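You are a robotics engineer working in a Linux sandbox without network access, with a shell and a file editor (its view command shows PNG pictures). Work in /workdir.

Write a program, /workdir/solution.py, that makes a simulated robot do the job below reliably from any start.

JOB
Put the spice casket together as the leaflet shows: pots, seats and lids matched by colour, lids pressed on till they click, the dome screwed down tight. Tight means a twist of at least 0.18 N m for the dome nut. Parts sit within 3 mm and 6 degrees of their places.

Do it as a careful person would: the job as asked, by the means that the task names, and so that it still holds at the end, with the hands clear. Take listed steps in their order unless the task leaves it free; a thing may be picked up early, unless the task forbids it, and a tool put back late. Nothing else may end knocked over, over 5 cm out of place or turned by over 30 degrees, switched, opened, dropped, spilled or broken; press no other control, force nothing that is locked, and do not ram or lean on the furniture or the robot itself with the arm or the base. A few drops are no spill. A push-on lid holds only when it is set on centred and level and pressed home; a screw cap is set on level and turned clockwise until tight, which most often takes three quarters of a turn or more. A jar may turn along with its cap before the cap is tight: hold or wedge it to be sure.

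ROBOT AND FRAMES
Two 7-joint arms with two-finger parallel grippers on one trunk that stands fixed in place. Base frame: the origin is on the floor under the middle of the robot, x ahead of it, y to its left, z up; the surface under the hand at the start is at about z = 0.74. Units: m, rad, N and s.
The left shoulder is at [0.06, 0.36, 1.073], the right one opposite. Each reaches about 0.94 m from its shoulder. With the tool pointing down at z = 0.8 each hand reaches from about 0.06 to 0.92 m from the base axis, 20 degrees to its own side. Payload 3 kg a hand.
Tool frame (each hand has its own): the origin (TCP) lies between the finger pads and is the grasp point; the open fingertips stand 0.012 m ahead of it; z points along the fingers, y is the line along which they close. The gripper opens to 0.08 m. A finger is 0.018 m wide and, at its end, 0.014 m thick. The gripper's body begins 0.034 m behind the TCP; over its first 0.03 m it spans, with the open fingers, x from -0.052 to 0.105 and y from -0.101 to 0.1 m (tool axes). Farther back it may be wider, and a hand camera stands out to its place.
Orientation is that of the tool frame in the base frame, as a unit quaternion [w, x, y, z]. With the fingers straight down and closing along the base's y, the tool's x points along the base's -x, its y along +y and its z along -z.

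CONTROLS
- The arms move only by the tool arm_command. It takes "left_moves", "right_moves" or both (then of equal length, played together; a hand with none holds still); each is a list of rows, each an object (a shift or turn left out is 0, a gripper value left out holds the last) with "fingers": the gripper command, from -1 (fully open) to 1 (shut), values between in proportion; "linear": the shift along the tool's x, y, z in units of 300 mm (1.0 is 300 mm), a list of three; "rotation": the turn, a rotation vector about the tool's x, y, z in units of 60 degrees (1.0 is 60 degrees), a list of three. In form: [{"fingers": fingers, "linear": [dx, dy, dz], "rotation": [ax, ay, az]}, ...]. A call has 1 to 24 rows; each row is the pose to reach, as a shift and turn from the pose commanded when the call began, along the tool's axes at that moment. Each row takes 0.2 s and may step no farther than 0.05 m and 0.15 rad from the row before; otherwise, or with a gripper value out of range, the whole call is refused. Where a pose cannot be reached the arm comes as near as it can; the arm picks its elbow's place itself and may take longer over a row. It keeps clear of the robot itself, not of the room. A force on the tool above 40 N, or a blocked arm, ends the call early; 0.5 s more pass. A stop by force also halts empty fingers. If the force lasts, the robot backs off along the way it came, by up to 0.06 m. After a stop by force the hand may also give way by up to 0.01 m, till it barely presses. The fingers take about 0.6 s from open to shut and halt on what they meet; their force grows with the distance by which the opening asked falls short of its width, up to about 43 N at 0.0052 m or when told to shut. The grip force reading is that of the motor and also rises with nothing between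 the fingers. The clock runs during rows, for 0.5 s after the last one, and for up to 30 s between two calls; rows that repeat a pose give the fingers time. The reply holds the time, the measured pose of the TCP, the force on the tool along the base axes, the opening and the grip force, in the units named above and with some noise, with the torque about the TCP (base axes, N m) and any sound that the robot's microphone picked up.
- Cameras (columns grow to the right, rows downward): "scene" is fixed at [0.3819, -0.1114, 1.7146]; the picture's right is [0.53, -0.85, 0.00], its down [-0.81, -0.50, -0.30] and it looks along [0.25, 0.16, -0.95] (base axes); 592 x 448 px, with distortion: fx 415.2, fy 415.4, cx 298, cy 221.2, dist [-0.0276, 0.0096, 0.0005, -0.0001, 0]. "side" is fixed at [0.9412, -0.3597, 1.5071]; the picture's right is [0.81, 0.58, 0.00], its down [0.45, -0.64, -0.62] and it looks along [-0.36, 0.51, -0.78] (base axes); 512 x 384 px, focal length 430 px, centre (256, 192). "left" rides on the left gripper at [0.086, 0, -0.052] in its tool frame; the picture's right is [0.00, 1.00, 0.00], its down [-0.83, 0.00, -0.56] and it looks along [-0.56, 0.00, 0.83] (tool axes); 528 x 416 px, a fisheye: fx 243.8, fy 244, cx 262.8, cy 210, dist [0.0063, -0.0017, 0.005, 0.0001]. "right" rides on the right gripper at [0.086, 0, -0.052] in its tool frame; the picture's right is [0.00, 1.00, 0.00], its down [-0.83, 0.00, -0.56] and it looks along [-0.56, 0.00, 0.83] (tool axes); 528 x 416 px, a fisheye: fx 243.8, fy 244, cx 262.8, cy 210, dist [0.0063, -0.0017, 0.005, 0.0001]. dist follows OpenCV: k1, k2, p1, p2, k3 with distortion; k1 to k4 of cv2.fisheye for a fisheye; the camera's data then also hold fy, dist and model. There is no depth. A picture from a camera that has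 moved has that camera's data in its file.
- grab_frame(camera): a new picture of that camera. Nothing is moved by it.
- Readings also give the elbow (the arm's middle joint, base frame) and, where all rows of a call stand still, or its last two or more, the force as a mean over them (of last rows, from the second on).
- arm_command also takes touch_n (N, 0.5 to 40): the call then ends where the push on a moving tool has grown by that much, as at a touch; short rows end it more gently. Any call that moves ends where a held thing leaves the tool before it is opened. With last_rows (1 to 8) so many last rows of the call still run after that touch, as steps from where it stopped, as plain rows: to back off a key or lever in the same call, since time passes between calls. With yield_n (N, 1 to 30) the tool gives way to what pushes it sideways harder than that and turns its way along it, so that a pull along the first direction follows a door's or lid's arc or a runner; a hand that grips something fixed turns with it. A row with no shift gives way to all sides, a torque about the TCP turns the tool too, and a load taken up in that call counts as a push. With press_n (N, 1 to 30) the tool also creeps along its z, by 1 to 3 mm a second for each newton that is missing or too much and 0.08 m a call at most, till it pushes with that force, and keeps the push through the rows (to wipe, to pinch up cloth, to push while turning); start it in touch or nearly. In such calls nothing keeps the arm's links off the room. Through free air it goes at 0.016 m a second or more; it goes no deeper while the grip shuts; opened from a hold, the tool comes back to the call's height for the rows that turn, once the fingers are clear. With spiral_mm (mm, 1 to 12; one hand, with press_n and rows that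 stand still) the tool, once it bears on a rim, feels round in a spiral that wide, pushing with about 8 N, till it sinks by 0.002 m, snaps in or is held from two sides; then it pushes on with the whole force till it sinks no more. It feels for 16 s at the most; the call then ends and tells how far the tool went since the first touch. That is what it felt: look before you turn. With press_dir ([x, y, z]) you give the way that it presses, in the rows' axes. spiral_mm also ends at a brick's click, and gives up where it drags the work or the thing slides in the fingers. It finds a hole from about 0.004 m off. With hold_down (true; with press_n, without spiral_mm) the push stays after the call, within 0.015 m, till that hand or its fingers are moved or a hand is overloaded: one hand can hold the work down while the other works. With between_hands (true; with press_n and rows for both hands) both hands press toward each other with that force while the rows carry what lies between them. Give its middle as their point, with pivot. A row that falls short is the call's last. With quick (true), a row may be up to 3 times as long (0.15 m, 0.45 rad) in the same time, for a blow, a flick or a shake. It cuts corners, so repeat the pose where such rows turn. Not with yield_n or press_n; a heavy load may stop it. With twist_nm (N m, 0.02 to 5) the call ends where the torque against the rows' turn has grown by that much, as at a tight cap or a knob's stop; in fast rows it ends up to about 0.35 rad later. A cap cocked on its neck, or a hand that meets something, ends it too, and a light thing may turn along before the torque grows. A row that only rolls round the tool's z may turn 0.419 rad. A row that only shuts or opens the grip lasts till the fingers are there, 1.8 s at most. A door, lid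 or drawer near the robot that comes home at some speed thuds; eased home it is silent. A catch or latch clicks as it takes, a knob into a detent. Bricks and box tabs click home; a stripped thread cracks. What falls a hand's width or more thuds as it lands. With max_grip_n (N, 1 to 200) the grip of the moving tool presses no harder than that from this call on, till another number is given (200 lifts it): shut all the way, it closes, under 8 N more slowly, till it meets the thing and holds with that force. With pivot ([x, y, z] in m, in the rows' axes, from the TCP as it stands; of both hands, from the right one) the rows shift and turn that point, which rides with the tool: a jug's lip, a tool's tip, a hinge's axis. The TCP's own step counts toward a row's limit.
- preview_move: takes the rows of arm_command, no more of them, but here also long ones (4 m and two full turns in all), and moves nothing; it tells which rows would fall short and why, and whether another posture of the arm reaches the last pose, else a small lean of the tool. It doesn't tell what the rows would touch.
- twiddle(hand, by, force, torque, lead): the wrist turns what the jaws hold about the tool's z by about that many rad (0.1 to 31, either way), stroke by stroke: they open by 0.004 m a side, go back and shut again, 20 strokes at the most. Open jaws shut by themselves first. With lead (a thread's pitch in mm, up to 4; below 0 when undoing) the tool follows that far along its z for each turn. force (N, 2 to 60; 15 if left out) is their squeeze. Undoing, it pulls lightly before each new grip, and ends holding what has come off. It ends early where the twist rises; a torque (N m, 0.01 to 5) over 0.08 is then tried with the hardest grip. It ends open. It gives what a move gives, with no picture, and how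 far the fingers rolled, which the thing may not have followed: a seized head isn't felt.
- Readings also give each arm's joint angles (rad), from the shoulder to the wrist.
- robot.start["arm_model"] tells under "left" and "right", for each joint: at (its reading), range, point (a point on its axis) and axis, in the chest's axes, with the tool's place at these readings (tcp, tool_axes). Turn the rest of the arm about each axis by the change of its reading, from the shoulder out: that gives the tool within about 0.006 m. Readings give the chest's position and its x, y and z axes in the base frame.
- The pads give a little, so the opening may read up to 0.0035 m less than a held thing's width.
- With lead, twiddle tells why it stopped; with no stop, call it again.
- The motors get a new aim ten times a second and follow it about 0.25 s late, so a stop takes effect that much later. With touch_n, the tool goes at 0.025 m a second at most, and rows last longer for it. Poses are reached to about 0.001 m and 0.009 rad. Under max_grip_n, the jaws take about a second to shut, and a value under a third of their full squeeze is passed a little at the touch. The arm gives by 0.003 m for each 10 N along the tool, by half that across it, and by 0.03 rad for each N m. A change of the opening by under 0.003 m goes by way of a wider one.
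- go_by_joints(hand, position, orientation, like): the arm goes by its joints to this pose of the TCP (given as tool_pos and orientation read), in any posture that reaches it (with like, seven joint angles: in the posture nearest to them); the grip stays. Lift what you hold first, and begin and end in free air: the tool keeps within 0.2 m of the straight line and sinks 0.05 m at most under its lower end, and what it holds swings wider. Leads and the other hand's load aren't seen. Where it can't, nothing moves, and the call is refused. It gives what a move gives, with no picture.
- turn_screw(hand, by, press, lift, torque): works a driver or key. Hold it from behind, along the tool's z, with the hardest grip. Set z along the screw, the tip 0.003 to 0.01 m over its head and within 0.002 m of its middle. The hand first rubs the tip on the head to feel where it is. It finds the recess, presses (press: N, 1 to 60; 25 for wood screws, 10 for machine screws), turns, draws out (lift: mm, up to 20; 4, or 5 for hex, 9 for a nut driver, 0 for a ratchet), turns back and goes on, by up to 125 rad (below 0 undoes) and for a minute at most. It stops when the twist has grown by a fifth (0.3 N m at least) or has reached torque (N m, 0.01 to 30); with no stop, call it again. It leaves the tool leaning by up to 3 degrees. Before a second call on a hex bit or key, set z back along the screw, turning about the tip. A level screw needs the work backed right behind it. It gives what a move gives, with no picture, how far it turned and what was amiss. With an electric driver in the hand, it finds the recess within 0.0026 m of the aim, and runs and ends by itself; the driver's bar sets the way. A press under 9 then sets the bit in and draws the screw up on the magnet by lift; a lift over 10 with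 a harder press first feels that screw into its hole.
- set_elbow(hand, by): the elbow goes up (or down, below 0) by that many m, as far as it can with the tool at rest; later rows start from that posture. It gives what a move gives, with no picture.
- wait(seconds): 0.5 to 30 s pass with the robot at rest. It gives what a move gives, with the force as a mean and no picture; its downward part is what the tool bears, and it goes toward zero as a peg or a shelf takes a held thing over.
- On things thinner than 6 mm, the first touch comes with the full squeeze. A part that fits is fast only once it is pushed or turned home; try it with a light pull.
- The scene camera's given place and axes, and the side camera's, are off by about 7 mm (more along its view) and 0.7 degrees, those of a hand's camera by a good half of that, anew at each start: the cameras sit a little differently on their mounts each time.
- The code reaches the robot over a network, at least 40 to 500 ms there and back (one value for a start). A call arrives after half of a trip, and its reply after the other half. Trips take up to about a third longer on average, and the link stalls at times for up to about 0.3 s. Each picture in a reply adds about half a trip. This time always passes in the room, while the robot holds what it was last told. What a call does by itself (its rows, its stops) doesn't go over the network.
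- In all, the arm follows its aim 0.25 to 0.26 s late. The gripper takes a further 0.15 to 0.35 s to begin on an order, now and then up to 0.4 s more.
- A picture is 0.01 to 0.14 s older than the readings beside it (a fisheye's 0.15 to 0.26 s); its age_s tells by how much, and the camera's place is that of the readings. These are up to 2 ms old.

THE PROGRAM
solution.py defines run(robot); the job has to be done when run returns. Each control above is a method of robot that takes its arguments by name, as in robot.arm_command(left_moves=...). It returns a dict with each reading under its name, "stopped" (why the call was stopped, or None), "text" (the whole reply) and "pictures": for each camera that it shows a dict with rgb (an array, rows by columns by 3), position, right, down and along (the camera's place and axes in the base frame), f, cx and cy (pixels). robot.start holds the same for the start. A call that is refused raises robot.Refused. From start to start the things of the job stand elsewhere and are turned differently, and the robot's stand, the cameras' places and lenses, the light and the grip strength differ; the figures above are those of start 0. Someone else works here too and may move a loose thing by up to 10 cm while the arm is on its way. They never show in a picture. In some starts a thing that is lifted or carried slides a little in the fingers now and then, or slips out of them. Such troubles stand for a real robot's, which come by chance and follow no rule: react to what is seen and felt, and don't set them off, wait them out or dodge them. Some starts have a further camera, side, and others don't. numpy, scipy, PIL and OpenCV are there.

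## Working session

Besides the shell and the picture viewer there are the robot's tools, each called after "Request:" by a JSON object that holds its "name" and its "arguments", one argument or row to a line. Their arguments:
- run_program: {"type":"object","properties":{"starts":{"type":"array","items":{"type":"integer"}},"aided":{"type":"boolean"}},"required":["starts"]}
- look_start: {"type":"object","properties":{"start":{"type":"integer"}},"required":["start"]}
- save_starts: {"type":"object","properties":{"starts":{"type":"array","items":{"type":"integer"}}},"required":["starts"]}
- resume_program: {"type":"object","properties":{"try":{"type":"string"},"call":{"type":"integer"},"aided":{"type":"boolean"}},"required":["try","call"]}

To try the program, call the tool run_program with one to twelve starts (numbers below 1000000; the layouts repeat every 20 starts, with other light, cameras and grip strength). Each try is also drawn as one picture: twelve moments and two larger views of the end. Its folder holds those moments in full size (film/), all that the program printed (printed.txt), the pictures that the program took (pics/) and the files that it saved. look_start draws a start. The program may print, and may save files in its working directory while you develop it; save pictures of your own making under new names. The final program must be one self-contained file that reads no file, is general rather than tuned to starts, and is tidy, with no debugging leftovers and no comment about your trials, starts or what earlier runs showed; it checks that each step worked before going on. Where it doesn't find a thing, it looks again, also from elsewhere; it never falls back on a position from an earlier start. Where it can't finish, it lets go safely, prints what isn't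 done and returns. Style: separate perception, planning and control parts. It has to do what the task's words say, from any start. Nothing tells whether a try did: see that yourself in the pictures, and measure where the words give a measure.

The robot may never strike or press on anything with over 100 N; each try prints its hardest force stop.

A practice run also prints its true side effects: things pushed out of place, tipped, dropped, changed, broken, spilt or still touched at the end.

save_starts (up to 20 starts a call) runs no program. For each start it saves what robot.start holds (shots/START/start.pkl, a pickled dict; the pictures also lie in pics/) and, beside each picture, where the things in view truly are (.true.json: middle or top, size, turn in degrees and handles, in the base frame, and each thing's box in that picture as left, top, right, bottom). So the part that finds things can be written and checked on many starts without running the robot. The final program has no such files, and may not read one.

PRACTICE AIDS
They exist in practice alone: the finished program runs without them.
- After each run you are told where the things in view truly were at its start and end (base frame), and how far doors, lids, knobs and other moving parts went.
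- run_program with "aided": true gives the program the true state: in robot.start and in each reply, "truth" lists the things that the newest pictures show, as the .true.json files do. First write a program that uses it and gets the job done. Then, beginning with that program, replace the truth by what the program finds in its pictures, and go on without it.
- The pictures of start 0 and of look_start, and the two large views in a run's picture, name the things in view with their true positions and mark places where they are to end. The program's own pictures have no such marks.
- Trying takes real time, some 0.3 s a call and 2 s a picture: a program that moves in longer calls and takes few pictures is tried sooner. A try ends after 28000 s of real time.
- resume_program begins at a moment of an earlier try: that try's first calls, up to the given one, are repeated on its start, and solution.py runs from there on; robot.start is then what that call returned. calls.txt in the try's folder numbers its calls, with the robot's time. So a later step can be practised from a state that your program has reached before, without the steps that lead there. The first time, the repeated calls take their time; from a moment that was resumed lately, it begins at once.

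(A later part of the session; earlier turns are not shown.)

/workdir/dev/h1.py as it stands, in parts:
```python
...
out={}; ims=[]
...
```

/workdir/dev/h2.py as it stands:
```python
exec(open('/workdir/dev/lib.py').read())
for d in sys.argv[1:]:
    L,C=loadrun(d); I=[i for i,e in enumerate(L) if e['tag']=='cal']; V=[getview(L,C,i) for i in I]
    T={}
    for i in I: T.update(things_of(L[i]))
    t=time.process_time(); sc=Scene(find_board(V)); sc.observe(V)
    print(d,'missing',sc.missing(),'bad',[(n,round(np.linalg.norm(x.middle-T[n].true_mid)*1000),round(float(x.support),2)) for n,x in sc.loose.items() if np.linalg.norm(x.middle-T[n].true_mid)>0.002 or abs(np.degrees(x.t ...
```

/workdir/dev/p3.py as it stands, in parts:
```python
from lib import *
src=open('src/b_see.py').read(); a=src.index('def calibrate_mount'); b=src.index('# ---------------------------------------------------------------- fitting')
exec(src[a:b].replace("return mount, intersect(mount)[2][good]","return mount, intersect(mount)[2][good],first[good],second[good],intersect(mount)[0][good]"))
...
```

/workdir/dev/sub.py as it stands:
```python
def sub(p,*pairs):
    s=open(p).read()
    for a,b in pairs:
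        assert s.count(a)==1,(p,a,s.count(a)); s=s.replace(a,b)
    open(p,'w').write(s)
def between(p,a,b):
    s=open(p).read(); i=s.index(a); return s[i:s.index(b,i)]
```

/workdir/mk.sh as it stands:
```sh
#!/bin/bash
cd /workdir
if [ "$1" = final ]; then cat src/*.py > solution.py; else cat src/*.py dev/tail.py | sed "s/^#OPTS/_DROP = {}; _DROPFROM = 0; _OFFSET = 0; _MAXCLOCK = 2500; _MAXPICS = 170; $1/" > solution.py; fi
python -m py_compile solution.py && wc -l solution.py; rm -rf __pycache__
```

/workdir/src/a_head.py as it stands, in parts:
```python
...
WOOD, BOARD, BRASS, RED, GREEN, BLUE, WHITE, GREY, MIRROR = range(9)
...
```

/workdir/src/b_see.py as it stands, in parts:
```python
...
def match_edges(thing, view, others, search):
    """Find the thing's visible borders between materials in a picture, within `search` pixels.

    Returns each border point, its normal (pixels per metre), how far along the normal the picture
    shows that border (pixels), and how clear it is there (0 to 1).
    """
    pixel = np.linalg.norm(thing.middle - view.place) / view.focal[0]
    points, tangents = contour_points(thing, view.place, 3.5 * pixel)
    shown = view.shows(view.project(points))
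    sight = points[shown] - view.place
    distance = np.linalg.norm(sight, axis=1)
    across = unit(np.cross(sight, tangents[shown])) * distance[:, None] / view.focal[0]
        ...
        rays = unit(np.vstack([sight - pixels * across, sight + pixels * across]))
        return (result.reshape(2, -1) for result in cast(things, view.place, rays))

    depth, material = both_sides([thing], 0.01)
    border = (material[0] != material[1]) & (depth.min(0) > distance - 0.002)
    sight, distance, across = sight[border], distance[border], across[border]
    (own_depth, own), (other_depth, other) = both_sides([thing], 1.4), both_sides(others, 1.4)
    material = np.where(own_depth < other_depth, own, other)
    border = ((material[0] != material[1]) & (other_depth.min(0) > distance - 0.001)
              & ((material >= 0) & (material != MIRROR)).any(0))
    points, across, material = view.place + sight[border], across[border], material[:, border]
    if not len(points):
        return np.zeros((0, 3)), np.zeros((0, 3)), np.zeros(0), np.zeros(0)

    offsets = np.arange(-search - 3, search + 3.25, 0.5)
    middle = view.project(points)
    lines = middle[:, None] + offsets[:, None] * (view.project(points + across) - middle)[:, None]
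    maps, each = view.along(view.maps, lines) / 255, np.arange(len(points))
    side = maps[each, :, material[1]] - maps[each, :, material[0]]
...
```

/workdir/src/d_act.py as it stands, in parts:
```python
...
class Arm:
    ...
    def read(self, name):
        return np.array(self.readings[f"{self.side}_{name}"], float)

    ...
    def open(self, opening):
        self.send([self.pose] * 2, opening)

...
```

View /workdir/v/a.png

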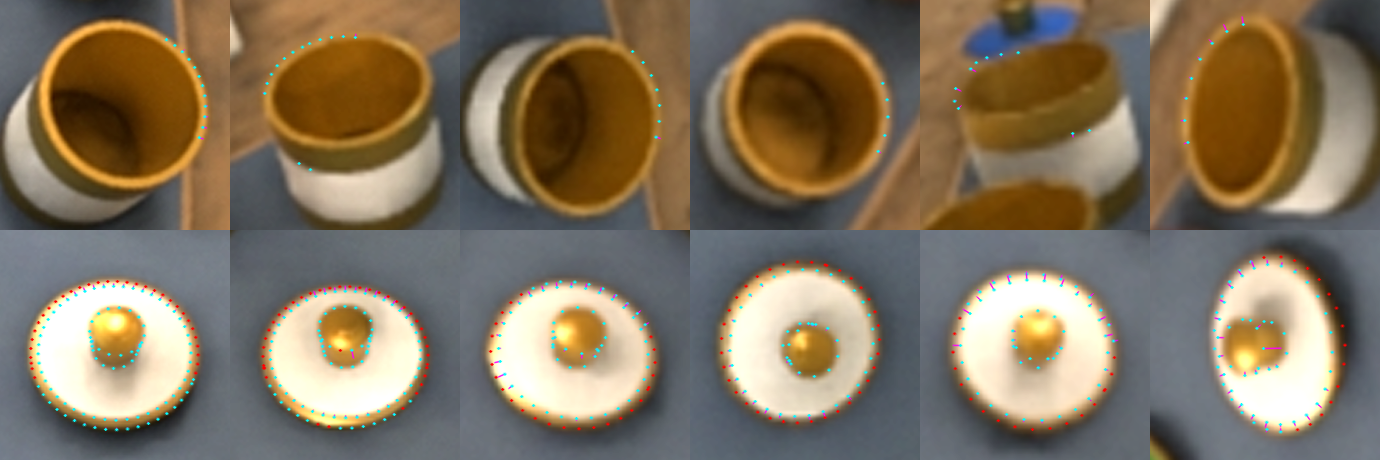

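```bash
cd /workdir; export OMP_NUM_THREADS=1 OPENBLAS_NUM_THREADS=1; cat dev/h1.py; python dev/h1.py 016_start73 016_start80 > /tmp/h1_old.txt 2>&1; python - <<'E'
exec(open('dev/sub.py').read())
sub('src/b_see.py',("""    border = ((material[0] != material[1]) & (other_depth.min(0) > distance - 0.001)
              & ((material >= 0) & (material != MIRROR)).any(0))
""","""    border = ((material[0] != material[1]) & (other_depth.min(0) > distance - 0.001)
              & ((material >= 0) & (material != MIRROR)).any(0) & (material != other).any(0))
"""),("""within `search` pixels.

    Returns each""","""within `search` pixels.

    Borders that the other things would show anyway are left out. Returns each"""))
E
(python dev/h2.py 016_start73 016_start74 016_start75 016_start76 016_start77 016_start78 > /tmp/a.txt 2>&1 & python dev/h2.py 016_start79 016_start80 016_start81 016_start86 016_start87 016_start92 > /tmp/b.txt 2>&1; wait); cat /tmp/a.txt /tmp/b.txt;  python dev/h1.py 016_start73 016_start80 > /tmp/h1_new.txt 2>&1; wc /tmp/h1_*; tail -30 /tmp/h1_old.txt | cut -c1-200;  tail -30 /tmp/h1_new.txt | cut -c1-200
```

```text
exec(open('/workdir/dev/lib.py').read())
out={}; ims=[]
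for d in ('014_start62','014_start63','012_start51'):
    L,C=loadrun(d); V=[getview(L,C,i) for i in range(len(L))]
    board=find_board([v for v,e in zip(V,L) if e['tag']=='cal'])
    for i,(e,v) in enumerate(zip(L,V)):
        T=things_of(e)
        if e['tag']=='cal' or 'dish' not in T or np.linalg.norm(T['dish'].middle-v.place)>0.25 or T['dish'].true_tilt>1: continue
        if v.opening<0.05 and v.opening>0.001 and 0: continue
        sc=Scene(board); sc.loose={'dish':T['dish']}
        sc.fitted=[n for n in T if n!='dish' and np.linalg.norm(sc.home_of(n).middle-T[n].true_mid)<0.004]
        if 'dome' in sc.fitted: sc.fitted=list(dict.fromkeys(POTS+LIDS+sc.fitted))
        for n in sc.due():
            if n in T and T[n].true_mid[2]>0.82: continue
            f=sc.regard_fitted(n,[v]); out.setdefault(('absent',Thing(n).kind),[]).append(f.support); (f.support>0.3) and ims.append(label(overlay(f,v,sc.others(n)),f'{d[-2:]} {i} {n} {f.support:.2f}'))
        for n in sc.fitted[-1:] if 'dome' in sc.fitted else [n for n in sc.fitted if 'lid' in n or not any('lid' in k for k in sc.fitted)]:
            f=sc.regard_fitted(n,[v]); out.setdefault(('there',Thing(n).kind),[]).append(f.support)
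for k,v in sorted(out.items()): print(k,len(v),np.percentile(v,[0,5,25,50,75,95,100]))
print(len(ims)); sheet(ims[:12],6)
016_start73 missing [] bad [] weak [] cpu 18
016_start74 missing [] bad [] weak [('blue pot', 0.58), ('blue lid', 0.57), ('white lid', 0.61)] cpu 50
016_start75 missing [] bad [] weak [('blue lid', 0.58), ('white lid', 0.57)] cpu 36
016_start76 missing [] bad [] weak [('blue lid', 0.62), ('white lid', 0.61)] cpu 28
016_start77 missing [] bad [] weak [] cpu 16
016_start78 missing [] bad [] weak [('white lid', 0.65)] cpu 25
016_start79 missing [] bad [] weak [('blue lid', 0.65), ('white lid', 0.61)] cpu 41
016_start80 missing [] bad [] weak [('white lid', 0.63)] cpu 29
016_start81 missing [] bad [] weak [('blue pot', 0.61), ('blue lid', 0.62)] cpu 39
016_start86 missing [] bad [] weak [('blue lid', 0.61)] cpu 22
016_start87 missing [] bad [] weak [('blue lid', 0.52), ('white lid', 0.6)] cpu 42
016_start92 missing [] bad [] weak [] cpu 17
  18  123  982 /tmp/h1_new.txt
  18  121  982 /tmp/h1_old.txt
  36  244 1964 total
('absent', 'dome') 5 [0.07 0.08 0.1  0.11 0.13 0.16 0.16]
('absent', 'lid') 67 [0.   0.   0.06 0.12 0.15 0.2  0.25]
('absent', 'nut') 17 [0. 0. 0. 0. 0. 0. 0.]
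('absent', 'pot') 66 [0.   0.   0.   0.   0.07 0.14 0.15]
('there', 'dome') 21 [0.   0.31 0.61 0.67 0.78 0.88 0.88]
('there', 'lid') 80 [0.   0.   0.66 0.77 0.82 0.87 0.89]
('there', 'nut') 2 [0.49 0.5  0.55 0.6  0.66 0.71 0.72]
('there', 'pot') 77 [0.   0.   0.42 0.55 0.64 0.74 0.82]
0
Traceback (most recent call last):
  File "/workdir/dev/h1.py", line 19, in <module>
    print(len(ims)); sheet(ims[:12],6)
                     ~~~~~^^^^^^^^^^^^
  File "<string>", line 45, in sheet
ValueError: need at least one array to concatenate
('absent', 'dome') 5 [0.07 0.08 0.1  0.1  0.13 0.16 0.16]
('absent', 'lid') 67 [0.   0.   0.   0.   0.09 0.14 0.23]
('absent', 'nut') 17 [0. 0. 0. 0. 0. 0. 0.]
('absent', 'pot') 66 [0.   0.   0.   0.   0.01 0.08 0.14]
('there', 'dome') 21 [0.   0.31 0.62 0.67 0.78 0.88 0.88]
('there', 'lid') 80 [0.   0.   0.69 0.84 0.86 0.89 0.9 ]
('there', 'nut') 2 [0.49 0.5  0.55 0.61 0.66 0.71 0.72]
('there', 'pot') 77 [0.   0.   0.37 0.54 0.63 0.73 0.8 ]
0
Traceback (most recent call last):
  File "/workdir/dev/h1.py", line 19, in <module>
    print(len(ims)); sheet(ims[:12],6)
                     ~~~~~^^^^^^^^^^^^
  File "<string>", line 45, in sheet
ValueError: need at least one array to concatenate
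```

```bash
cd /workdir; ./mk.sh "_DROP={'pot':0.15,'lid':0.15,'nut':0.35,'dome':0.35,'dish':0.5}"
```

```text
1948 solution.py
```

Request:
{"name": "run_program", "arguments": {
  "starts": [74,92,82,83,84,85,88,89,90,91],
  "aided": true
}}

```text
start 74: the program ran to its end; ended at 887 s after 439 calls; force stops 1, the hardest at 40 N; side effects: none; picture: runs/017_start74/film.png
truly, at the start (base frame, m): casket dish middle [0.67, 0.155, 0.807], turned -90.0 degrees; red spice pot middle [0.75, 0.02, 0.771], turned -90.0 degrees; green spice pot middle [0.594, -0.092, 0.771], turned -27.0 degrees; blue spice pot middle [0.528, 0.099, 0.765], turned -108.0 degrees; white spice pot middle [0.75, -0.056, 0.771], turned -90.0 degrees; engraved dome middle [0.67, 0.342, 0.796], turned -90.0 degrees; red pot lid middle [0.577, -0.018, 0.763], turned -171.0 degrees; green pot lid middle [0.67, 0.02, 0.763], turned -90.0 degrees; blue pot lid middle [0.733, -0.139, 0.763], turned -13.0 degrees; white pot lid middle [0.67, -0.056, 0.763], turned -90.0 degrees; dome nut middle [0.492, -0.107, 0.755], turned -109.0 degrees; tumbler middle [0.575, -0.313, 0.769], turned -90.0 degrees; tumbler middle [0.575, -0.232, 0.769], turned -90.0 degrees; tumbler middle [0.575, -0.394, 0.769], turned -90.0 degrees; tumbler middle [0.656, -0.313, 0.769], turned -90.0 degrees; blue work board middle [0.67, 0.13, 0.746], turned -90.0 degrees
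truly, at the end (base frame, m): casket dish middle [0.67, 0.188, 0.807], turned -91.0 degrees; red spice pot middle [0.697, 0.159, 0.776], turned -31.0 degrees; green spice pot middle [0.698, 0.215, 0.776], turned -22.0 degrees; blue spice pot middle [0.642, 0.218, 0.776], turned 54.0 degrees; white spice pot middle [0.641, 0.161, 0.776], turned -53.0 degrees; engraved dome middle [0.67, 0.188, 0.807], turned -86.0 degrees; red pot lid middle [0.697, 0.159, 0.801], turned 158.0 degrees; green pot lid middle [0.698, 0.215, 0.801], turned -92.0 degrees; blue pot lid middle [0.642, 0.218, 0.801], turned -90.0 degrees; white pot lid middle [0.641, 0.161, 0.801], turned -91.0 degrees; dome nut middle [0.67, 0.188, 0.867], turned -123.0 degrees; brown carton left bottom flap middle [0.388, -0.54, 0.748], turned to 0.0 degrees (shut 90.0, open 0.0); brown carton left wall middle [0.465, -0.54, 0.748], turned to 2.0 degrees (shut 90.0, open 0.0); brown carton front bottom flap middle [0.384, -0.57, 0.742], turned to 0.0 degrees (shut 90.0, open 0.0); brown carton middle [0.465, -0.57, 0.742], turned -90.0 degrees; brown carton left top flap middle [0.543, -0.54, 0.748], turned to 0.0 degrees (shut 90.0, open 0.0)
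truly, parts that move: brown carton left bottom flap turns from 90 (shut) to 0 (open) degrees: 0 at the start, 0 to 0 on the way, 0 at the end; brown carton left wall turns from 90 (shut) to 0 (open) degrees: 2 at the start, 2 to 2 on the way, 2 at the end; brown carton front bottom flap turns from 90 (shut) to 0 (open) degrees: 0 at the start, 0 to 0 on the way, 0 at the end; brown carton left top flap turns from 90 (shut) to 0 (open) degrees: 0 at the start, 0 to 0 on the way, 0 at the end
134 trouble: dropped on purpose dish
471 trouble: dropped on purpose blue lid
533 trouble: dropped on purpose dome
887 the casket is assembled
fitted 10 clock 886.7 cpu 112

start 92: the program ran to its end; ended at 1668 s after 773 calls; force stops 0; side effects: none; picture: runs/017_start92/film.png
truly, at the start (base frame, m): casket dish middle [0.561, 0.26, 0.803], turned -171.0 degrees; red spice pot middle [0.8, 0.12, 0.771], turned -90.0 degrees; green spice pot middle [0.586, -0.036, 0.766], turned 116.0 degrees; blue spice pot middle [0.573, 0.108, 0.759], turned -25.0 degrees; white spice pot middle [0.812, 0.017, 0.771], turned -91.0 degrees; engraved dome middle [0.72, 0.442, 0.796], turned -90.0 degrees; red pot lid middle [0.64, 0.044, 0.763], turned -90.0 degrees; green pot lid middle [0.708, 0.144, 0.763], turned 47.0 degrees; blue pot lid middle [0.795, -0.114, 0.751], turned 94.0 degrees; white pot lid middle [0.72, 0.044, 0.763], turned -90.0 degrees; dome nut middle [0.693, -0.042, 0.767], turned 64.0 degrees; tumbler middle [0.625, -0.213, 0.769], turned -90.0 degrees; tumbler middle [0.625, -0.294, 0.769], turned -90.0 degrees; tumbler middle [0.625, -0.132, 0.769], turned -90.0 degrees; tumbler middle [0.706, -0.213, 0.769], turned -90.0 degrees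; tumbler middle [0.706, -0.294, 0.769], turned -90.0 degrees
truly, at the end (base frame, m): casket dish middle [0.522, 0.258, 0.795], turned -170.0 degrees; red spice pot middle [0.499, 0.225, 0.764], turned -68.0 degrees; green spice pot middle [0.555, 0.235, 0.764], turned -173.0 degrees; blue spice pot middle [0.545, 0.29, 0.764], turned 15.0 degrees; white spice pot middle [0.489, 0.282, 0.764], turned 62.0 degrees; engraved dome middle [0.39, 0.223, 0.794], turned -96.0 degrees; red pot lid middle [0.499, 0.225, 0.789], turned 172.0 degrees; green pot lid middle [0.555, 0.235, 0.789], turned 171.0 degrees; blue pot lid middle [0.545, 0.29, 0.789], turned 97.0 degrees; white pot lid middle [0.489, 0.282, 0.789], turned -92.0 degrees; dome nut middle [0.693, -0.042, 0.767], turned 64.0 degrees; brown carton left bottom flap middle [0.438, -0.44, 0.748], turned to 0.0 degrees (shut 90.0, open 0.0); brown carton front bottom flap middle [0.434, -0.47, 0.742], turned to 0.0 degrees (shut 90.0, open 0.0); brown carton back bottom flap middle [0.434, -0.61, 0.751], turned to 0.0 degrees (shut 90.0, open 0.0); brown carton left wall middle [0.515, -0.44, 0.748], turned to 2.0 degrees (shut 90.0, open 0.0); brown carton middle [0.515, -0.47, 0.742], turned -90.0 degrees
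truly, parts that move: brown carton left bottom flap turns from 90 (shut) to 0 (open) degrees: 0 at the start, 0 to 0 on the way, 0 at the end; brown carton front bottom flap turns from 90 (shut) to 0 (open) degrees: 0 at the start, 0 to 0 on the way, 0 at the end; brown carton back bottom flap turns from 90 (shut) to 0 (open) degrees: 0 at the start, 0 to 0 on the way, 0 at the end; brown carton left wall turns from 90 (shut) to 0 (open) degrees: 2 at the start, 2 to 2 on the way, 2 at the end; brown carton back wall turns from 90 (shut) to 0 (open) degrees: 178 at the start, 178 to 178 on the way, 178 at the end; brown carton left top flap turns from 90 (shut) to 0 (open) degrees: 0 at the start, 0 to 0 on the way, 0 at the end; brown carton front top flap turns from 90 (shut) to 0 (open) degrees: 0 at the start, 0 to 0 on the way, 0 at the end
249 trouble: dropped on purpose green pot
464 trouble: dropped on purpose green lid
538 trouble: dropped on purpose white lid
580 trouble: dropped on purpose blue lid
908 stuck: not found: white lid
1218 trouble: dropped on purpose dome
1431 stuck: not found: dome
1654 stuck: not found: dome
1668 not done: dome, nut
fitted 8 clock 1667.9 cpu 400

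start 82: the program ran to its end; ended at 693 s after 482 calls; force stops 0; side effects: none; picture: runs/017_start82/film.png
truly, at the start (base frame, m): casket dish middle [0.586, 0.242, 0.807], turned -3.0 degrees; red spice pot middle [0.737, 0.162, 0.771], turned 140.0 degrees; green spice pot middle [0.57, -0.034, 0.771], turned -113.0 degrees; blue spice pot middle [0.508, 0.105, 0.759], turned 139.0 degrees; white spice pot middle [0.77, 0.033, 0.771], turned -147.0 degrees; engraved dome middle [0.67, 0.442, 0.796], turned -90.0 degrees; red pot lid middle [0.497, 0.035, 0.751], turned 178.0 degrees; green pot lid middle [0.67, 0.12, 0.763], turned -90.0 degrees; blue pot lid middle [0.713, -0.033, 0.763], turned -88.0 degrees; white pot lid middle [0.67, 0.044, 0.763], turned -90.0 degrees; dome nut middle [0.756, -0.097, 0.755], turned -71.0 degrees; tumbler middle [0.656, -0.213, 0.769], turned -90.0 degrees; tumbler middle [0.575, -0.213, 0.769], turned -90.0 degrees; tumbler middle [0.656, -0.132, 0.769], turned -90.0 degrees; tumbler middle [0.575, -0.132, 0.769], turned -90.0 degrees; tumbler middle [0.656, -0.294, 0.769], turned -90.0 degrees
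truly, at the end (base frame, m): casket dish middle [0.585, 0.247, 0.807], turned -4.0 degrees; red spice pot middle [0.615, 0.273, 0.776], turned 162.0 degrees; green spice pot middle [0.559, 0.278, 0.776], turned 100.0 degrees; blue spice pot middle [0.555, 0.222, 0.776], turned -9.0 degrees; white spice pot middle [0.61, 0.217, 0.776], turned 3.0 degrees; engraved dome middle [0.585, 0.248, 0.807], turned -86.0 degrees; red pot lid middle [0.615, 0.273, 0.801], turned -172.0 degrees; green pot lid middle [0.559, 0.278, 0.801], turned 168.0 degrees; blue pot lid middle [0.555, 0.222, 0.801], turned -123.0 degrees; white pot lid middle [0.61, 0.217, 0.801], turned -137.0 degrees; dome nut middle [0.628, 0.068, 0.764], turned 144.0 degrees; brown carton left bottom flap middle [0.388, -0.44, 0.748], turned to 0.0 degrees (shut 90.0, open 0.0); brown carton front bottom flap middle [0.384, -0.47, 0.742], turned to 0.0 degrees (shut 90.0, open 0.0); brown carton left wall middle [0.465, -0.44, 0.748], turned to 2.0 degrees (shut 90.0, open 0.0); brown carton middle [0.465, -0.47, 0.742], turned -90.0 degrees; brown carton back bottom flap middle [0.384, -0.61, 0.751], turned to 0.0 degrees (shut 90.0, open 0.0)
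truly, parts that move: brown carton left bottom flap turns from 90 (shut) to 0 (open) degrees: 0 at the start, 0 to 0 on the way, 0 at the end; brown carton front bottom flap turns from 90 (shut) to 0 (open) degrees: 0 at the start, 0 to 0 on the way, 0 at the end; brown carton left wall turns from 90 (shut) to 0 (open) degrees: 2 at the start, 2 to 2 on the way, 2 at the end; brown carton back bottom flap turns from 90 (shut) to 0 (open) degrees: 0 at the start, 0 to 0 on the way, 0 at the end
480 trouble: dropped on purpose nut
613 trouble: the hand met something beside the nut
693 not done: nut
fitted 9 clock 693.2 cpu 122

start 83: the program ran to its end; ended at 1090 s after 507 calls; force stops 0; side effects: none; picture: runs/017_start83/film.png
truly, at the start (base frame, m): casket dish middle [0.62, 0.055, 0.807], turned -90.0 degrees; red spice pot middle [0.72, -0.083, 0.771], turned 13.0 degrees; green spice pot middle [0.474, -0.236, 0.759], turned 104.0 degrees; blue spice pot middle [0.461, -0.131, 0.759], turned -96.0 degrees; white spice pot middle [0.7, -0.156, 0.771], turned -90.0 degrees; engraved dome middle [0.62, 0.242, 0.796], turned -90.0 degrees; red pot lid middle [0.596, -0.216, 0.763], turned 89.0 degrees; green pot lid middle [0.62, -0.08, 0.763], turned -90.0 degrees; blue pot lid middle [0.677, -0.264, 0.763], turned -4.0 degrees; white pot lid middle [0.62, -0.156, 0.763], turned -90.0 degrees; dome nut middle [0.769, -0.215, 0.755], turned 85.0 degrees; tumbler middle [0.525, -0.413, 0.769], turned -90.0 degrees; tumbler middle [0.525, -0.494, 0.769], turned -90.0 degrees; tumbler middle [0.606, -0.413, 0.769], turned -90.0 degrees; tumbler middle [0.606, -0.494, 0.769], turned -90.0 degrees; tumbler middle [0.525, -0.332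, 0.769], turned -90.0 degrees
truly, at the end (base frame, m): casket dish middle [0.609, 0.064, 0.807], turned -98.0 degrees; red spice pot middle [0.633, 0.033, 0.776], turned -47.0 degrees; green spice pot middle [0.641, 0.088, 0.776], turned 141.0 degrees; blue spice pot middle [0.585, 0.096, 0.776], turned 10.0 degrees; white spice pot middle [0.577, 0.039, 0.776], turned -46.0 degrees; engraved dome middle [0.609, 0.063, 0.807], turned -85.0 degrees; red pot lid middle [0.633, 0.033, 0.801], turned -16.0 degrees; green pot lid middle [0.641, 0.088, 0.801], turned -90.0 degrees; blue pot lid middle [0.585, 0.096, 0.801], turned 93.0 degrees; white pot lid middle [0.577, 0.039, 0.801], turned -136.0 degrees; dome nut middle [0.609, 0.064, 0.867], turned 72.0 degrees; tumbler middle [0.525, -0.494, 0.769], turned -90.0 degrees; tumbler middle [0.525, -0.413, 0.769], turned -90.0 degrees; brown carton left wall middle [0.415, -0.64, 0.748], turned to 2.0 degrees (shut 90.0, open 0.0); brown carton left bottom flap middle [0.338, -0.64, 0.748], turned to 0.0 degrees (shut 90.0, open 0.0); brown carton left top flap middle [0.493, -0.64, 0.748], turned to 0.0 degrees (shut 90.0, open 0.0)
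truly, parts that move: brown carton left wall turns from 90 (shut) to 0 (open) degrees: 2 at the start, 2 to 2 on the way, 2 at the end; brown carton left bottom flap turns from 90 (shut) to 0 (open) degrees: 0 at the start, 0 to 0 on the way, 0 at the end; brown carton left top flap turns from 90 (shut) to 0 (open) degrees: 0 at the start, 0 to 0 on the way, 0 at the end
397 trouble: dropped on purpose white lid
469 trouble: dropped on purpose blue lid
732 trouble: dropped on purpose dome
758 trouble: the left arm was stopped: stopped in row 13 (left hand): the held thing left the tool; the commanded pose is now the measured one
830 trouble: dropped on purpose nut
1090 the casket is assembled
fitted 10 clock 1089.5 cpu 111

start 84: the program ran to its end; ended at 757 s after 366 calls; force stops 0; side effects: none; picture: runs/017_start84/film.png
truly, at the start (base frame, m): casket dish middle [0.62, 0.105, 0.807], turned -90.0 degrees; red spice pot middle [0.7, -0.03, 0.771], turned -90.0 degrees; green spice pot middle [0.502, -0.212, 0.771], turned 15.0 degrees; blue spice pot middle [0.477, 0.055, 0.764], turned -96.0 degrees; white spice pot middle [0.7, -0.106, 0.771], turned -90.0 degrees; engraved dome middle [0.62, 0.292, 0.796], turned -90.0 degrees; red pot lid middle [0.508, -0.107, 0.763], turned 18.0 degrees; green pot lid middle [0.546, -0.02, 0.763], turned -109.0 degrees; blue pot lid middle [0.73, -0.172, 0.763], turned 30.0 degrees; white pot lid middle [0.62, -0.106, 0.763], turned -90.0 degrees; dome nut middle [0.661, -0.242, 0.755], turned -79.0 degrees; blue work board middle [0.62, 0.08, 0.746], turned -90.0 degrees; tumbler middle [0.525, -0.282, 0.769], turned -90.0 degrees; tumbler middle [0.525, -0.363, 0.769], turned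 -90.0 degrees; tumbler middle [0.606, -0.282, 0.769], turned -90.0 degrees; tumbler middle [0.606, -0.363, 0.769], turned -90.0 degrees
truly, at the end (base frame, m): casket dish middle [0.62, 0.105, 0.807], turned -90.0 degrees; red spice pot middle [0.649, 0.076, 0.776], turned -158.0 degrees; green spice pot middle [0.65, 0.133, 0.776], turned -67.0 degrees; blue spice pot middle [0.593, 0.134, 0.776], turned 24.0 degrees; white spice pot middle [0.593, 0.077, 0.776], turned 97.0 degrees; engraved dome middle [0.62, 0.104, 0.807], turned -90.0 degrees; red pot lid middle [0.649, 0.076, 0.801], turned 49.0 degrees; green pot lid middle [0.65, 0.133, 0.801], turned -109.0 degrees; blue pot lid middle [0.593, 0.134, 0.801], turned 111.0 degrees; white pot lid middle [0.593, 0.077, 0.801], turned -82.0 degrees; dome nut middle [0.62, 0.105, 0.867], turned -94.0 degrees; tumbler middle [0.525, -0.444, 0.769], turned -90.0 degrees; brown carton left wall middle [0.415, -0.59, 0.748], turned to 2.0 degrees (shut 90.0, open 0.0); brown carton left bottom flap middle [0.338, -0.59, 0.748], turned to 0.0 degrees (shut 90.0, open 0.0); brown carton left top flap middle [0.492, -0.59, 0.748], turned to 0.0 degrees (shut 90.0, open 0.0); brown carton middle [0.415, -0.62, 0.742], turned -90.0 degrees
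truly, parts that move: brown carton left wall turns from 90 (shut) to 0 (open) degrees: 2 at the start, 2 to 2 on the way, 2 at the end; brown carton left bottom flap turns from 90 (shut) to 0 (open) degrees: 0 at the start, 0 to 0 on the way, 0 at the end; brown carton left top flap turns from 90 (shut) to 0 (open) degrees: 0 at the start, 0 to 0 on the way, 0 at the end
354 trouble: dropped on purpose red lid
444 trouble: dropped on purpose dome
757 the casket is assembled
fitted 10 clock 757.2 cpu 70

start 85: the program ran to its end; ended at 359 s after 205 calls; force stops 0; side effects: none; picture: runs/017_start85/film.png
truly, at the start (base frame, m): casket dish middle [0.621, 0.142, 0.807], turned -89.0 degrees; red spice pot middle [0.704, 0.009, 0.771], turned -89.0 degrees; green spice pot middle [0.444, -0.1, 0.759], turned 151.0 degrees; blue spice pot middle [0.493, 0.007, 0.767], turned 30.0 degrees; white spice pot middle [0.716, -0.087, 0.771], turned 76.0 degrees; engraved dome middle [0.617, 0.329, 0.796], turned -89.0 degrees; red pot lid middle [0.517, -0.066, 0.763], turned -179.0 degrees; green pot lid middle [0.624, 0.007, 0.763], turned -89.0 degrees; blue pot lid middle [0.644, -0.137, 0.763], turned 58.0 degrees; white pot lid middle [0.626, -0.068, 0.763], turned -89.0 degrees; dome nut middle [0.786, -0.124, 0.755], turned -115.0 degrees; tumbler middle [0.525, -0.313, 0.769], turned -90.0 degrees; tumbler middle [0.525, -0.394, 0.769], turned -90.0 degrees; tumbler middle [0.606, -0.313, 0.769], turned -90.0 degrees; tumbler middle [0.525, -0.232, 0.769], turned -90.0 degrees; tumbler middle [0.606, -0.394, 0.769], turned -90.0 degrees
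truly, at the end (base frame, m): casket dish middle [0.621, 0.142, 0.807], turned -89.0 degrees; red spice pot middle [0.704, 0.009, 0.771], turned -89.0 degrees; green spice pot middle [0.444, -0.1, 0.759], turned 151.0 degrees; blue spice pot middle [0.493, 0.007, 0.767], turned 30.0 degrees; white spice pot middle [0.596, 0.123, 0.783], turned -113.0 degrees; engraved dome middle [0.617, 0.329, 0.796], turned -89.0 degrees; red pot lid middle [0.517, -0.066, 0.763], turned -179.0 degrees; green pot lid middle [0.624, 0.007, 0.763], turned -89.0 degrees; blue pot lid middle [0.644, -0.137, 0.763], turned 58.0 degrees; white pot lid middle [0.626, -0.068, 0.763], turned -89.0 degrees; dome nut middle [0.786, -0.124, 0.755], turned -115.0 degrees; brown carton left wall middle [0.415, -0.54, 0.748], turned to 2.0 degrees (shut 90.0, open 0.0); brown carton left bottom flap middle [0.338, -0.54, 0.748], turned to 0.0 degrees (shut 90.0, open 0.0); brown carton middle [0.415, -0.57, 0.742], turned -90.0 degrees; brown carton left top flap middle [0.492, -0.54, 0.748], turned to 0.0 degrees (shut 90.0, open 0.0); brown carton front bottom flap middle [0.334, -0.57, 0.742], turned to 0.0 degrees (shut 90.0, open 0.0)
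truly, parts that move: brown carton left wall turns from 90 (shut) to 0 (open) degrees: 2 at the start, 2 to 2 on the way, 2 at the end; brown carton left bottom flap turns from 90 (shut) to 0 (open) degrees: 0 at the start, 0 to 0 on the way, 0 at the end; brown carton left top flap turns from 90 (shut) to 0 (open) degrees: 0 at the start, 0 to 0 on the way, 0 at the end; brown carton front bottom flap turns from 90 (shut) to 0 (open) degrees: 0 at the start, 0 to 0 on the way, 0 at the end
136 trouble: dropped on purpose white pot
359 not done: red pot, green pot, blue pot, white pot, red lid, green lid, blue lid, white lid, dome, nut
fitted 0 clock 359.3 cpu 89

start 88: the program ran to its end; ended at 863 s after 464 calls; force stops 0; side effects: none; picture: runs/017_start88/film.png
truly, at the start (base frame, m): casket dish middle [0.717, 0.15, 0.807], turned -91.0 degrees; red spice pot middle [0.795, 0.014, 0.771], turned -91.0 degrees; green spice pot middle [0.633, -0.136, 0.771], turned -91.0 degrees; blue spice pot middle [0.635, 0.016, 0.771], turned -91.0 degrees; white spice pot middle [0.794, -0.062, 0.771], turned -91.0 degrees; engraved dome middle [0.719, 0.337, 0.796], turned -91.0 degrees; red pot lid middle [0.634, -0.06, 0.763], turned -91.0 degrees; green pot lid middle [0.731, 0.009, 0.763], turned 100.0 degrees; blue pot lid middle [0.895, -0.151, 0.751], turned 31.0 degrees; white pot lid middle [0.699, -0.085, 0.763], turned -173.0 degrees; dome nut middle [0.551, 0.004, 0.755], turned -160.0 degrees; tumbler middle [0.625, -0.232, 0.769], turned -90.0 degrees; tumbler middle [0.625, -0.313, 0.769], turned -90.0 degrees; tumbler middle [0.706, -0.232, 0.769], turned -90.0 degrees; tumbler middle [0.706, -0.313, 0.769], turned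 -90.0 degrees; tumbler middle [0.625, -0.394, 0.769], turned -90.0 degrees
truly, at the end (base frame, m): casket dish middle [0.717, 0.15, 0.807], turned -91.0 degrees; red spice pot middle [0.745, 0.12, 0.776], turned -171.0 degrees; green spice pot middle [0.745, 0.177, 0.776], turned -158.0 degrees; blue spice pot middle [0.689, 0.178, 0.776], turned 14.0 degrees; white spice pot middle [0.689, 0.123, 0.776], turned -99.0 degrees; engraved dome middle [0.719, 0.337, 0.796], turned -91.0 degrees; red pot lid middle [0.745, 0.12, 0.801], turned -113.0 degrees; green pot lid middle [0.913, 0.484, 0.752], turned -115.0 degrees; blue pot lid middle [0.895, -0.151, 0.751], turned 31.0 degrees; white pot lid middle [0.699, -0.085, 0.763], turned -173.0 degrees; dome nut middle [0.551, 0.004, 0.755], turned -160.0 degrees; brown carton left bottom flap middle [0.438, -0.54, 0.748], turned to 0.0 degrees (shut 90.0, open 0.0); brown carton front bottom flap middle [0.434, -0.57, 0.742], turned to 0.0 degrees (shut 90.0, open 0.0); brown carton left wall middle [0.515, -0.54, 0.748], turned to 2.0 degrees (shut 90.0, open 0.0); brown carton middle [0.515, -0.57, 0.742], turned -90.0 degrees; brown carton left top flap middle [0.593, -0.54, 0.748], turned to 0.0 degrees (shut 90.0, open 0.0)
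truly, parts that move: brown carton left bottom flap turns from 90 (shut) to 0 (open) degrees: 0 at the start, 0 to 0 on the way, 0 at the end; brown carton front bottom flap turns from 90 (shut) to 0 (open) degrees: 0 at the start, 0 to 0 on the way, 0 at the end; brown carton left wall turns from 90 (shut) to 0 (open) degrees: 2 at the start, 2 to 2 on the way, 2 at the end; brown carton left top flap turns from 90 (shut) to 0 (open) degrees: 0 at the start, 0 to 0 on the way, 0 at the end
170 trouble: dropped on purpose blue pot
410 trouble: dropped on purpose green lid
625 stuck: not found: green lid
842 stuck: not found: green lid
863 not done: green lid, blue lid, white lid, dome, nut
fitted 5 clock 862.8 cpu 282

start 89: the program ran to its end; ended at 1079 s after 509 calls; force stops 0; side effects: none; picture: runs/017_start89/film.png
truly, at the start (base frame, m): casket dish middle [0.617, 0.197, 0.807], turned -15.0 degrees; red spice pot middle [0.707, 0.063, 0.771], turned -90.0 degrees; green spice pot middle [0.573, -0.085, 0.771], turned -62.0 degrees; blue spice pot middle [0.547, 0.064, 0.771], turned -90.0 degrees; white spice pot middle [0.694, -0.068, 0.771], turned 85.0 degrees; engraved dome middle [0.629, 0.386, 0.796], turned -90.0 degrees; red pot lid middle [0.565, -0.014, 0.763], turned 3.0 degrees; green pot lid middle [0.627, 0.064, 0.763], turned -90.0 degrees; blue pot lid middle [0.74, -0.153, 0.751], turned -162.0 degrees; white pot lid middle [0.627, -0.012, 0.763], turned -90.0 degrees; dome nut middle [0.48, 0.043, 0.755], turned 173.0 degrees; tumbler middle [0.606, -0.263, 0.769], turned -90.0 degrees; tumbler middle [0.606, -0.344, 0.769], turned -90.0 degrees; tumbler middle [0.525, -0.263, 0.769], turned -90.0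 degrees; tumbler middle [0.525, -0.344, 0.769], turned -90.0 degrees; tumbler middle [0.606, -0.182, 0.769], turned -90.0 degrees
truly, at the end (base frame, m): casket dish middle [0.616, 0.196, 0.807], turned -15.0 degrees; red spice pot middle [0.65, 0.216, 0.776], turned -44.0 degrees; green spice pot middle [0.596, 0.23, 0.776], turned 115.0 degrees; blue spice pot middle [0.581, 0.175, 0.776], turned 172.0 degrees; white spice pot middle [0.636, 0.161, 0.776], turned -120.0 degrees; engraved dome middle [0.616, 0.195, 0.807], turned -90.0 degrees; red pot lid middle [0.65, 0.216, 0.801], turned -140.0 degrees; green pot lid middle [0.596, 0.23, 0.801], turned -68.0 degrees; blue pot lid middle [0.581, 0.175, 0.801], turned 42.0 degrees; white pot lid middle [0.636, 0.161, 0.801], turned 35.0 degrees; dome nut middle [0.616, 0.196, 0.867], turned 138.0 degrees; brown carton left wall middle [0.415, -0.49, 0.748], turned to 2.0 degrees (shut 90.0, open 0.0); brown carton left bottom flap middle [0.338, -0.49, 0.748], turned to 0.0 degrees (shut 90.0, open 0.0); brown carton front bottom flap middle [0.334, -0.52, 0.742], turned to 0.0 degrees (shut 90.0, open 0.0); brown carton left top flap middle [0.493, -0.49, 0.748], turned to 0.0 degrees (shut 90.0, open 0.0); brown carton front top flap middle [0.497, -0.52, 0.742], turned to 0.0 degrees (shut 90.0, open 0.0)
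truly, parts that move: brown carton left wall turns from 90 (shut) to 0 (open) degrees: 2 at the start, 2 to 2 on the way, 2 at the end; brown carton left bottom flap turns from 90 (shut) to 0 (open) degrees: 0 at the start, 0 to 0 on the way, 0 at the end; brown carton left top flap turns from 90 (shut) to 0 (open) degrees: 0 at the start, 0 to 0 on the way, 0 at the end; brown carton front bottom flap turns from 90 (shut) to 0 (open) degrees: 0 at the start, 0 to 0 on the way, 0 at the end; brown carton front top flap turns from 90 (shut) to 0 (open) degrees: 0 at the start, 0 to 0 on the way, 0 at the end; brown carton back wall turns from 90 (shut) to 0 (open) degrees: 178 at the start, 178 to 178 on the way, 178 at the end
243 trouble: dropped on purpose red pot
321 trouble: dropped on purpose green pot
533 trouble: dropped on purpose white lid
574 trouble: dropped on purpose blue lid
812 trouble: the nut does not come free
1078 the casket is assembled
fitted 10 clock 1078.5 cpu 107

start 90: the program ran to its end; ended at 985 s after 480 calls; force stops 0; side effects: none; picture: runs/017_start90/film.png
truly, at the start (base frame, m): casket dish middle [0.605, 0.157, 0.807], turned 0.0 degrees; red spice pot middle [0.818, 0.017, 0.771], turned -138.0 degrees; green spice pot middle [0.558, -0.185, 0.759], turned -85.0 degrees; blue spice pot middle [0.56, 0.007, 0.759], turned 20.0 degrees; white spice pot middle [0.8, -0.056, 0.771], turned -90.0 degrees; engraved dome middle [0.72, 0.342, 0.796], turned -90.0 degrees; red pot lid middle [0.64, -0.056, 0.763], turned -90.0 degrees; green pot lid middle [0.72, 0.056, 0.763], turned 176.0 degrees; blue pot lid middle [0.827, -0.185, 0.758], turned 121.0 degrees; white pot lid middle [0.72, -0.056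, 0.763], turned -90.0 degrees; dome nut middle [0.573, -0.075, 0.755], turned -38.0 degrees; tumbler middle [0.625, -0.232, 0.769], turned -90.0 degrees; tumbler middle [0.625, -0.313, 0.769], turned -90.0 degrees; tumbler middle [0.706, -0.232, 0.769], turned -90.0 degrees; tumbler middle [0.706, -0.313, 0.769], turned -90.0 degrees; tumbler middle [0.625, -0.394, 0.769], turned -90.0 degrees
truly, at the end (base frame, m): casket dish middle [0.641, 0.157, 0.807], turned 0.0 degrees; red spice pot middle [0.669, 0.184, 0.776], turned 101.0 degrees; green spice pot middle [0.613, 0.185, 0.776], turned -116.0 degrees; blue spice pot middle [0.613, 0.129, 0.776], turned 101.0 degrees; white spice pot middle [0.669, 0.129, 0.776], turned -8.0 degrees; engraved dome middle [0.641, 0.157, 0.807], turned -78.0 degrees; red pot lid middle [0.669, 0.184, 0.801], turned -75.0 degrees; green pot lid middle [0.613, 0.185, 0.801], turned -5.0 degrees; blue pot lid middle [0.613, 0.129, 0.801], turned 154.0 degrees; white pot lid middle [0.669, 0.129, 0.801], turned 52.0 degrees; dome nut middle [0.641, 0.157, 0.867], turned -48.0 degrees; brown carton left bottom flap middle [0.438, -0.54, 0.748], turned to 0.0 degrees (shut 90.0, open 0.0); brown carton front bottom flap middle [0.434, -0.57, 0.742], turned to 0.0 degrees (shut 90.0, open 0.0); brown carton left wall middle [0.515, -0.54, 0.748], turned to 2.0 degrees (shut 90.0, open 0.0); brown carton middle [0.515, -0.57, 0.742], turned -90.0 degrees; brown carton left top flap middle [0.592, -0.54, 0.748], turned to 0.0 degrees (shut 90.0, open 0.0)
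truly, parts that move: brown carton left bottom flap turns from 90 (shut) to 0 (open) degrees: 0 at the start, 0 to 0 on the way, 0 at the end; brown carton front bottom flap turns from 90 (shut) to 0 (open) degrees: 0 at the start, 0 to 0 on the way, 0 at the end; brown carton left wall turns from 90 (shut) to 0 (open) degrees: 2 at the start, 2 to 2 on the way, 2 at the end; brown carton left top flap turns from 90 (shut) to 0 (open) degrees: 0 at the start, 0 to 0 on the way, 0 at the end
137 trouble: dropped on purpose dish
190 trouble: dropped on purpose blue pot
535 trouble: dropped on purpose white lid
651 trouble: dropped on purpose dome
985 the casket is assembled
fitted 10 clock 985.0 cpu 94

start 91: the program ran to its end; ended at 850 s after 469 calls; force stops 0; side effects: none; picture: runs/017_start91/film.png
truly, at the start (base frame, m): casket dish middle [0.565, 0.105, 0.803], turned 167.0 degrees; red spice pot middle [0.8, -0.03, 0.771], turned -90.0 degrees; green spice pot middle [0.561, -0.22, 0.759], turned 104.0 degrees; blue spice pot middle [0.64, -0.03, 0.771], turned -90.0 degrees; white spice pot middle [0.8, -0.106, 0.771], turned -90.0 degrees; engraved dome middle [0.72, 0.292, 0.796], turned -90.0 degrees; red pot lid middle [0.568, -0.15, 0.751], turned 173.0 degrees; green pot lid middle [0.734, -0.01, 0.763], turned -17.0 degrees; blue pot lid middle [0.825, -0.229, 0.759], turned -76.0 degrees; white pot lid middle [0.727, -0.146, 0.763], turned -78.0 degrees; dome nut middle [0.564, -0.091, 0.755], turned 99.0 degrees; tumbler middle [0.625, -0.282, 0.769], turned -90.0 degrees; tumbler middle [0.625, -0.363, 0.769], turned -90.0 degrees; tumbler middle [0.625, -0.444, 0.769], turned -90.0 degrees; tumbler middle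 [0.706, -0.282, 0.769], turned -90.0 degrees; tumbler middle [0.706, -0.363, 0.769], turned -90.0 degrees
truly, at the end (base frame, m): casket dish middle [0.517, 0.104, 0.795], turned 165.0 degrees; red spice pot middle [0.482, 0.083, 0.764], turned -82.0 degrees; green spice pot middle [0.537, 0.069, 0.764], turned 176.0 degrees; blue spice pot middle [0.551, 0.124, 0.764], turned 143.0 degrees; white spice pot middle [0.497, 0.138, 0.764], turned -142.0 degrees; engraved dome middle [0.516, 0.103, 0.795], turned -88.0 degrees; red pot lid middle [0.482, 0.083, 0.789], turned 52.0 degrees; green pot lid middle [0.537, 0.069, 0.789], turned -54.0 degrees; blue pot lid middle [0.551, 0.124, 0.789], turned -143.0 degrees; white pot lid middle [0.497, 0.138, 0.789], turned 20.0 degrees; dome nut middle [0.517, 0.104, 0.855], turned 85.0 degrees; brown carton left bottom flap middle [0.438, -0.59, 0.748], turned to 0.0 degrees (shut 90.0, open 0.0); brown carton front bottom flap middle [0.434, -0.62, 0.742], turned to 0.0 degrees (shut 90.0, open 0.0); brown carton left wall middle [0.515, -0.59, 0.748], turned to 2.0 degrees (shut 90.0, open 0.0); brown carton middle [0.515, -0.62, 0.742], turned -90.0 degrees; tumbler middle [0.625, -0.444, 0.769], turned -90.0 degrees
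truly, parts that move: brown carton left bottom flap turns from 90 (shut) to 0 (open) degrees: 0 at the start, 0 to 0 on the way, 0 at the end; brown carton front bottom flap turns from 90 (shut) to 0 (open) degrees: 0 at the start, 0 to 0 on the way, 0 at the end; brown carton left wall turns from 90 (shut) to 0 (open) degrees: 2 at the start, 2 to 2 on the way, 2 at the end
114 trouble: dropped on purpose dish
200 trouble: dropped on purpose green pot
306 trouble: the right arm was stopped: stopped in row 7 (right hand): the held thing left the tool; the commanded pose is now the measured one
391 trouble: dropped on purpose red lid
454 trouble: the right arm was stopped: stopped in row 22 (right hand): the held thing left the tool; the commanded pose is now the measured one
472 trouble: dropped on purpose blue lid
570 trouble: dropped on purpose dome
850 the casket is assembled
fitted 10 clock 850.0 cpu 82
```

```bash
cd /workdir; f(){ grep "TAKE\|PRINT\|SEE\|MISSING\|ASIDE\|GRIP\|HEIGHT\|DROP\|fall short" runs/$1/log.txt | awk -v a=$2 -v b=$3 '$1>=a && $1<=b' | cut -c1-${4:-150} | sed 's/ cpu [0-9]*//'; }; echo 85; f 017_start85 130 260; echo 82; f 017_start82 478 625
```

```text
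85
 132.9 GRIP white pot [570.4 112.1 886.5] tilt 3.0 sup 0.68 | err [-0.6 -0.9 -1.5] true tilt 1 (#84) moved [-0.5  0.3  3.8] [-0.   3.1  0. ] foot [-3.
 132.9 SEE dish [621.  142.4 807. ] tilt 0.0 sup 0.89 | err [-0.   0.4  0. ] true tilt 0 (#84)
 136.3 DROP white pot
 136.3 PRINT trouble: dropped on purpose white pot
 137.5 SEE white pot [594.3 122.6 782.5] tilt 100.5 sup 0.83 | err [-1.7 -0.4 -0.5] true tilt 76 (#88)
 137.5 TAKE white pot right cost 8.0 direct False pitch -1.20 z [ 4.9  2.2 -8.5]
 157.0 SEE white pot [595.4 123.3 783.1] tilt 74.6 sup 0.86 | err [-0.6  0.3  0.1] true tilt 76 (#97)
 157.0 TAKE white pot right cost 7.7 direct False pitch -1.50 z [ 1.4  1.4 -9.8]
 174.4 SEE white pot [595.1 122.9 783.3] tilt 101.8 sup 0.84 | err [-0.9 -0.1  0.3] true tilt 76 (#106)
 174.4 TAKE white pot right cost 8.0 direct False pitch -1.20 z [ 5.   2.3 -8.4]
 190.9 SEE white pot [595.6 123.5 783.1] tilt 75.0 sup 0.86 | err [-0.4  0.5  0.1] true tilt 76 (#115)
 190.9 TAKE white pot right cost 7.8 direct False pitch -1.50 z [ 1.4  1.4 -9.8]
 204.2 SEE white pot [595.2 122.8 783.7] tilt 102.1 sup 0.83 | err [-0.8 -0.2  0.7] true tilt 76 (#123)
 204.2 TAKE white pot right cost 8.0 direct False pitch -1.30 z [ 4.3  1.9 -8.8]
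 221.0 SEE white pot [595.4 123.2 783.3] tilt 74.9 sup 0.90 | err [-0.6  0.2  0.3] true tilt 76 (#132)
 221.0 TAKE white pot right cost 7.7 direct False pitch -1.50 z [ 1.4  1.4 -9.8]
 238.6 SEE white pot [594.9 123.1 783.1] tilt 101.7 sup 0.87 | err [-1.1  0.1  0.1] true tilt 76 (#141)
 238.6 TAKE white pot right cost 8.0 direct False pitch -1.20 z [ 5.   2.2 -8.4]
 254.8 SEE white pot [595.5 123.2 783.1] tilt 75.0 sup 0.86 | err [-0.5  0.2  0.1] true tilt 76 (#150)
 254.8 TAKE white pot right cost 7.7 direct False pitch -1.50 z [ 1.3  1.4 -9.8]
82
 479.8 DROP nut
 479.8 PRINT trouble: dropped on purpose nut
 483.7 MISSING ['nut']
 506.0 SEE nut [635.7 159.6 769.4] tilt 16.9 sup 0.80 | err [-1.3  2.6  4.4] true tilt 138 (#349)
 506.0 TAKE nut left cost 7.3 direct False pitch -0.25 z [ 0.6  3.3 -9.4]
 519.0 SEE nut [637.7 160.1 767. ] tilt 0.0 sup 0.52 | err [0.7 3.1 2. ] true tilt 138 (#357)
 519.0 TAKE nut left cost 5.5 direct False pitch -0.55 z [-2.4  4.6 -8.5]
 536.2 SEE nut [637.6 159.8 767. ] tilt 0.0 sup 0.39 | err [0.6 2.8 2. ] true tilt 138 (#366)
 541.8 ASIDE
 545.4 GRIP nut [628.4  71.  795.5] tilt 1.4 sup 0.36 | err [0.4 2.  5.5] true tilt 136 (#373) moved [ 1.4  0.2 -3.4] [-0.1  1.4 -0. ] foot [-7.6  0.2
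 553.4 SEE nut [632.6  69.4 757.6] tilt 9.1 sup 0.79 | err [ 4.6  1.4 -6.4] true tilt 137 (#381)
 553.4 TAKE nut left cost 6.8 direct False pitch 0.12 z [ -0.4  -0.2 -10. ]
 563.5 SEE nut [629.   70.6 760.3] tilt 101.8 sup 0.82 | err [ 1.   2.6 -3.7] true tilt 137 (#389)
 580.0 SEE nut [626.4  71.2 767.4] tilt 98.8 sup 0.67 | err [-1.6  3.2  3.4] true tilt 137 (#401)
 580.0 TAKE nut left cost 6.3 direct False pitch -1.20 z [ 4.2  2.8 -8.6]
 590.6 SEE nut [626.5  69.9 765.9] tilt 86.7 sup 0.60 | err [-1.5  1.9  1.9] true tilt 137 (#409)
 590.6 TAKE nut left cost 5.7 direct False pitch -1.00 z [ 4.2  2.5 -8.7]
 599.4 SEE nut [624.6  69.6 765. ] tilt 99.3 sup 0.55 | err [-3.4  1.6  1. ] true tilt 137 (#417)
 599.4 TAKE nut left cost 6.6 direct False pitch -1.30 z [ 3.8  1.8 -9.1]
 608.2 SEE nut [624.7  69.7 763.9] tilt 103.0 sup 0.57 | err [-3.3  1.7 -0.1] true tilt 137 (#425)
 613.1 PRINT trouble: the hand met something beside the nut
 616.5 TAKE nut left cost 11.2 direct False pitch -1.60 z [ 1.7  1.1 -9.8]
```

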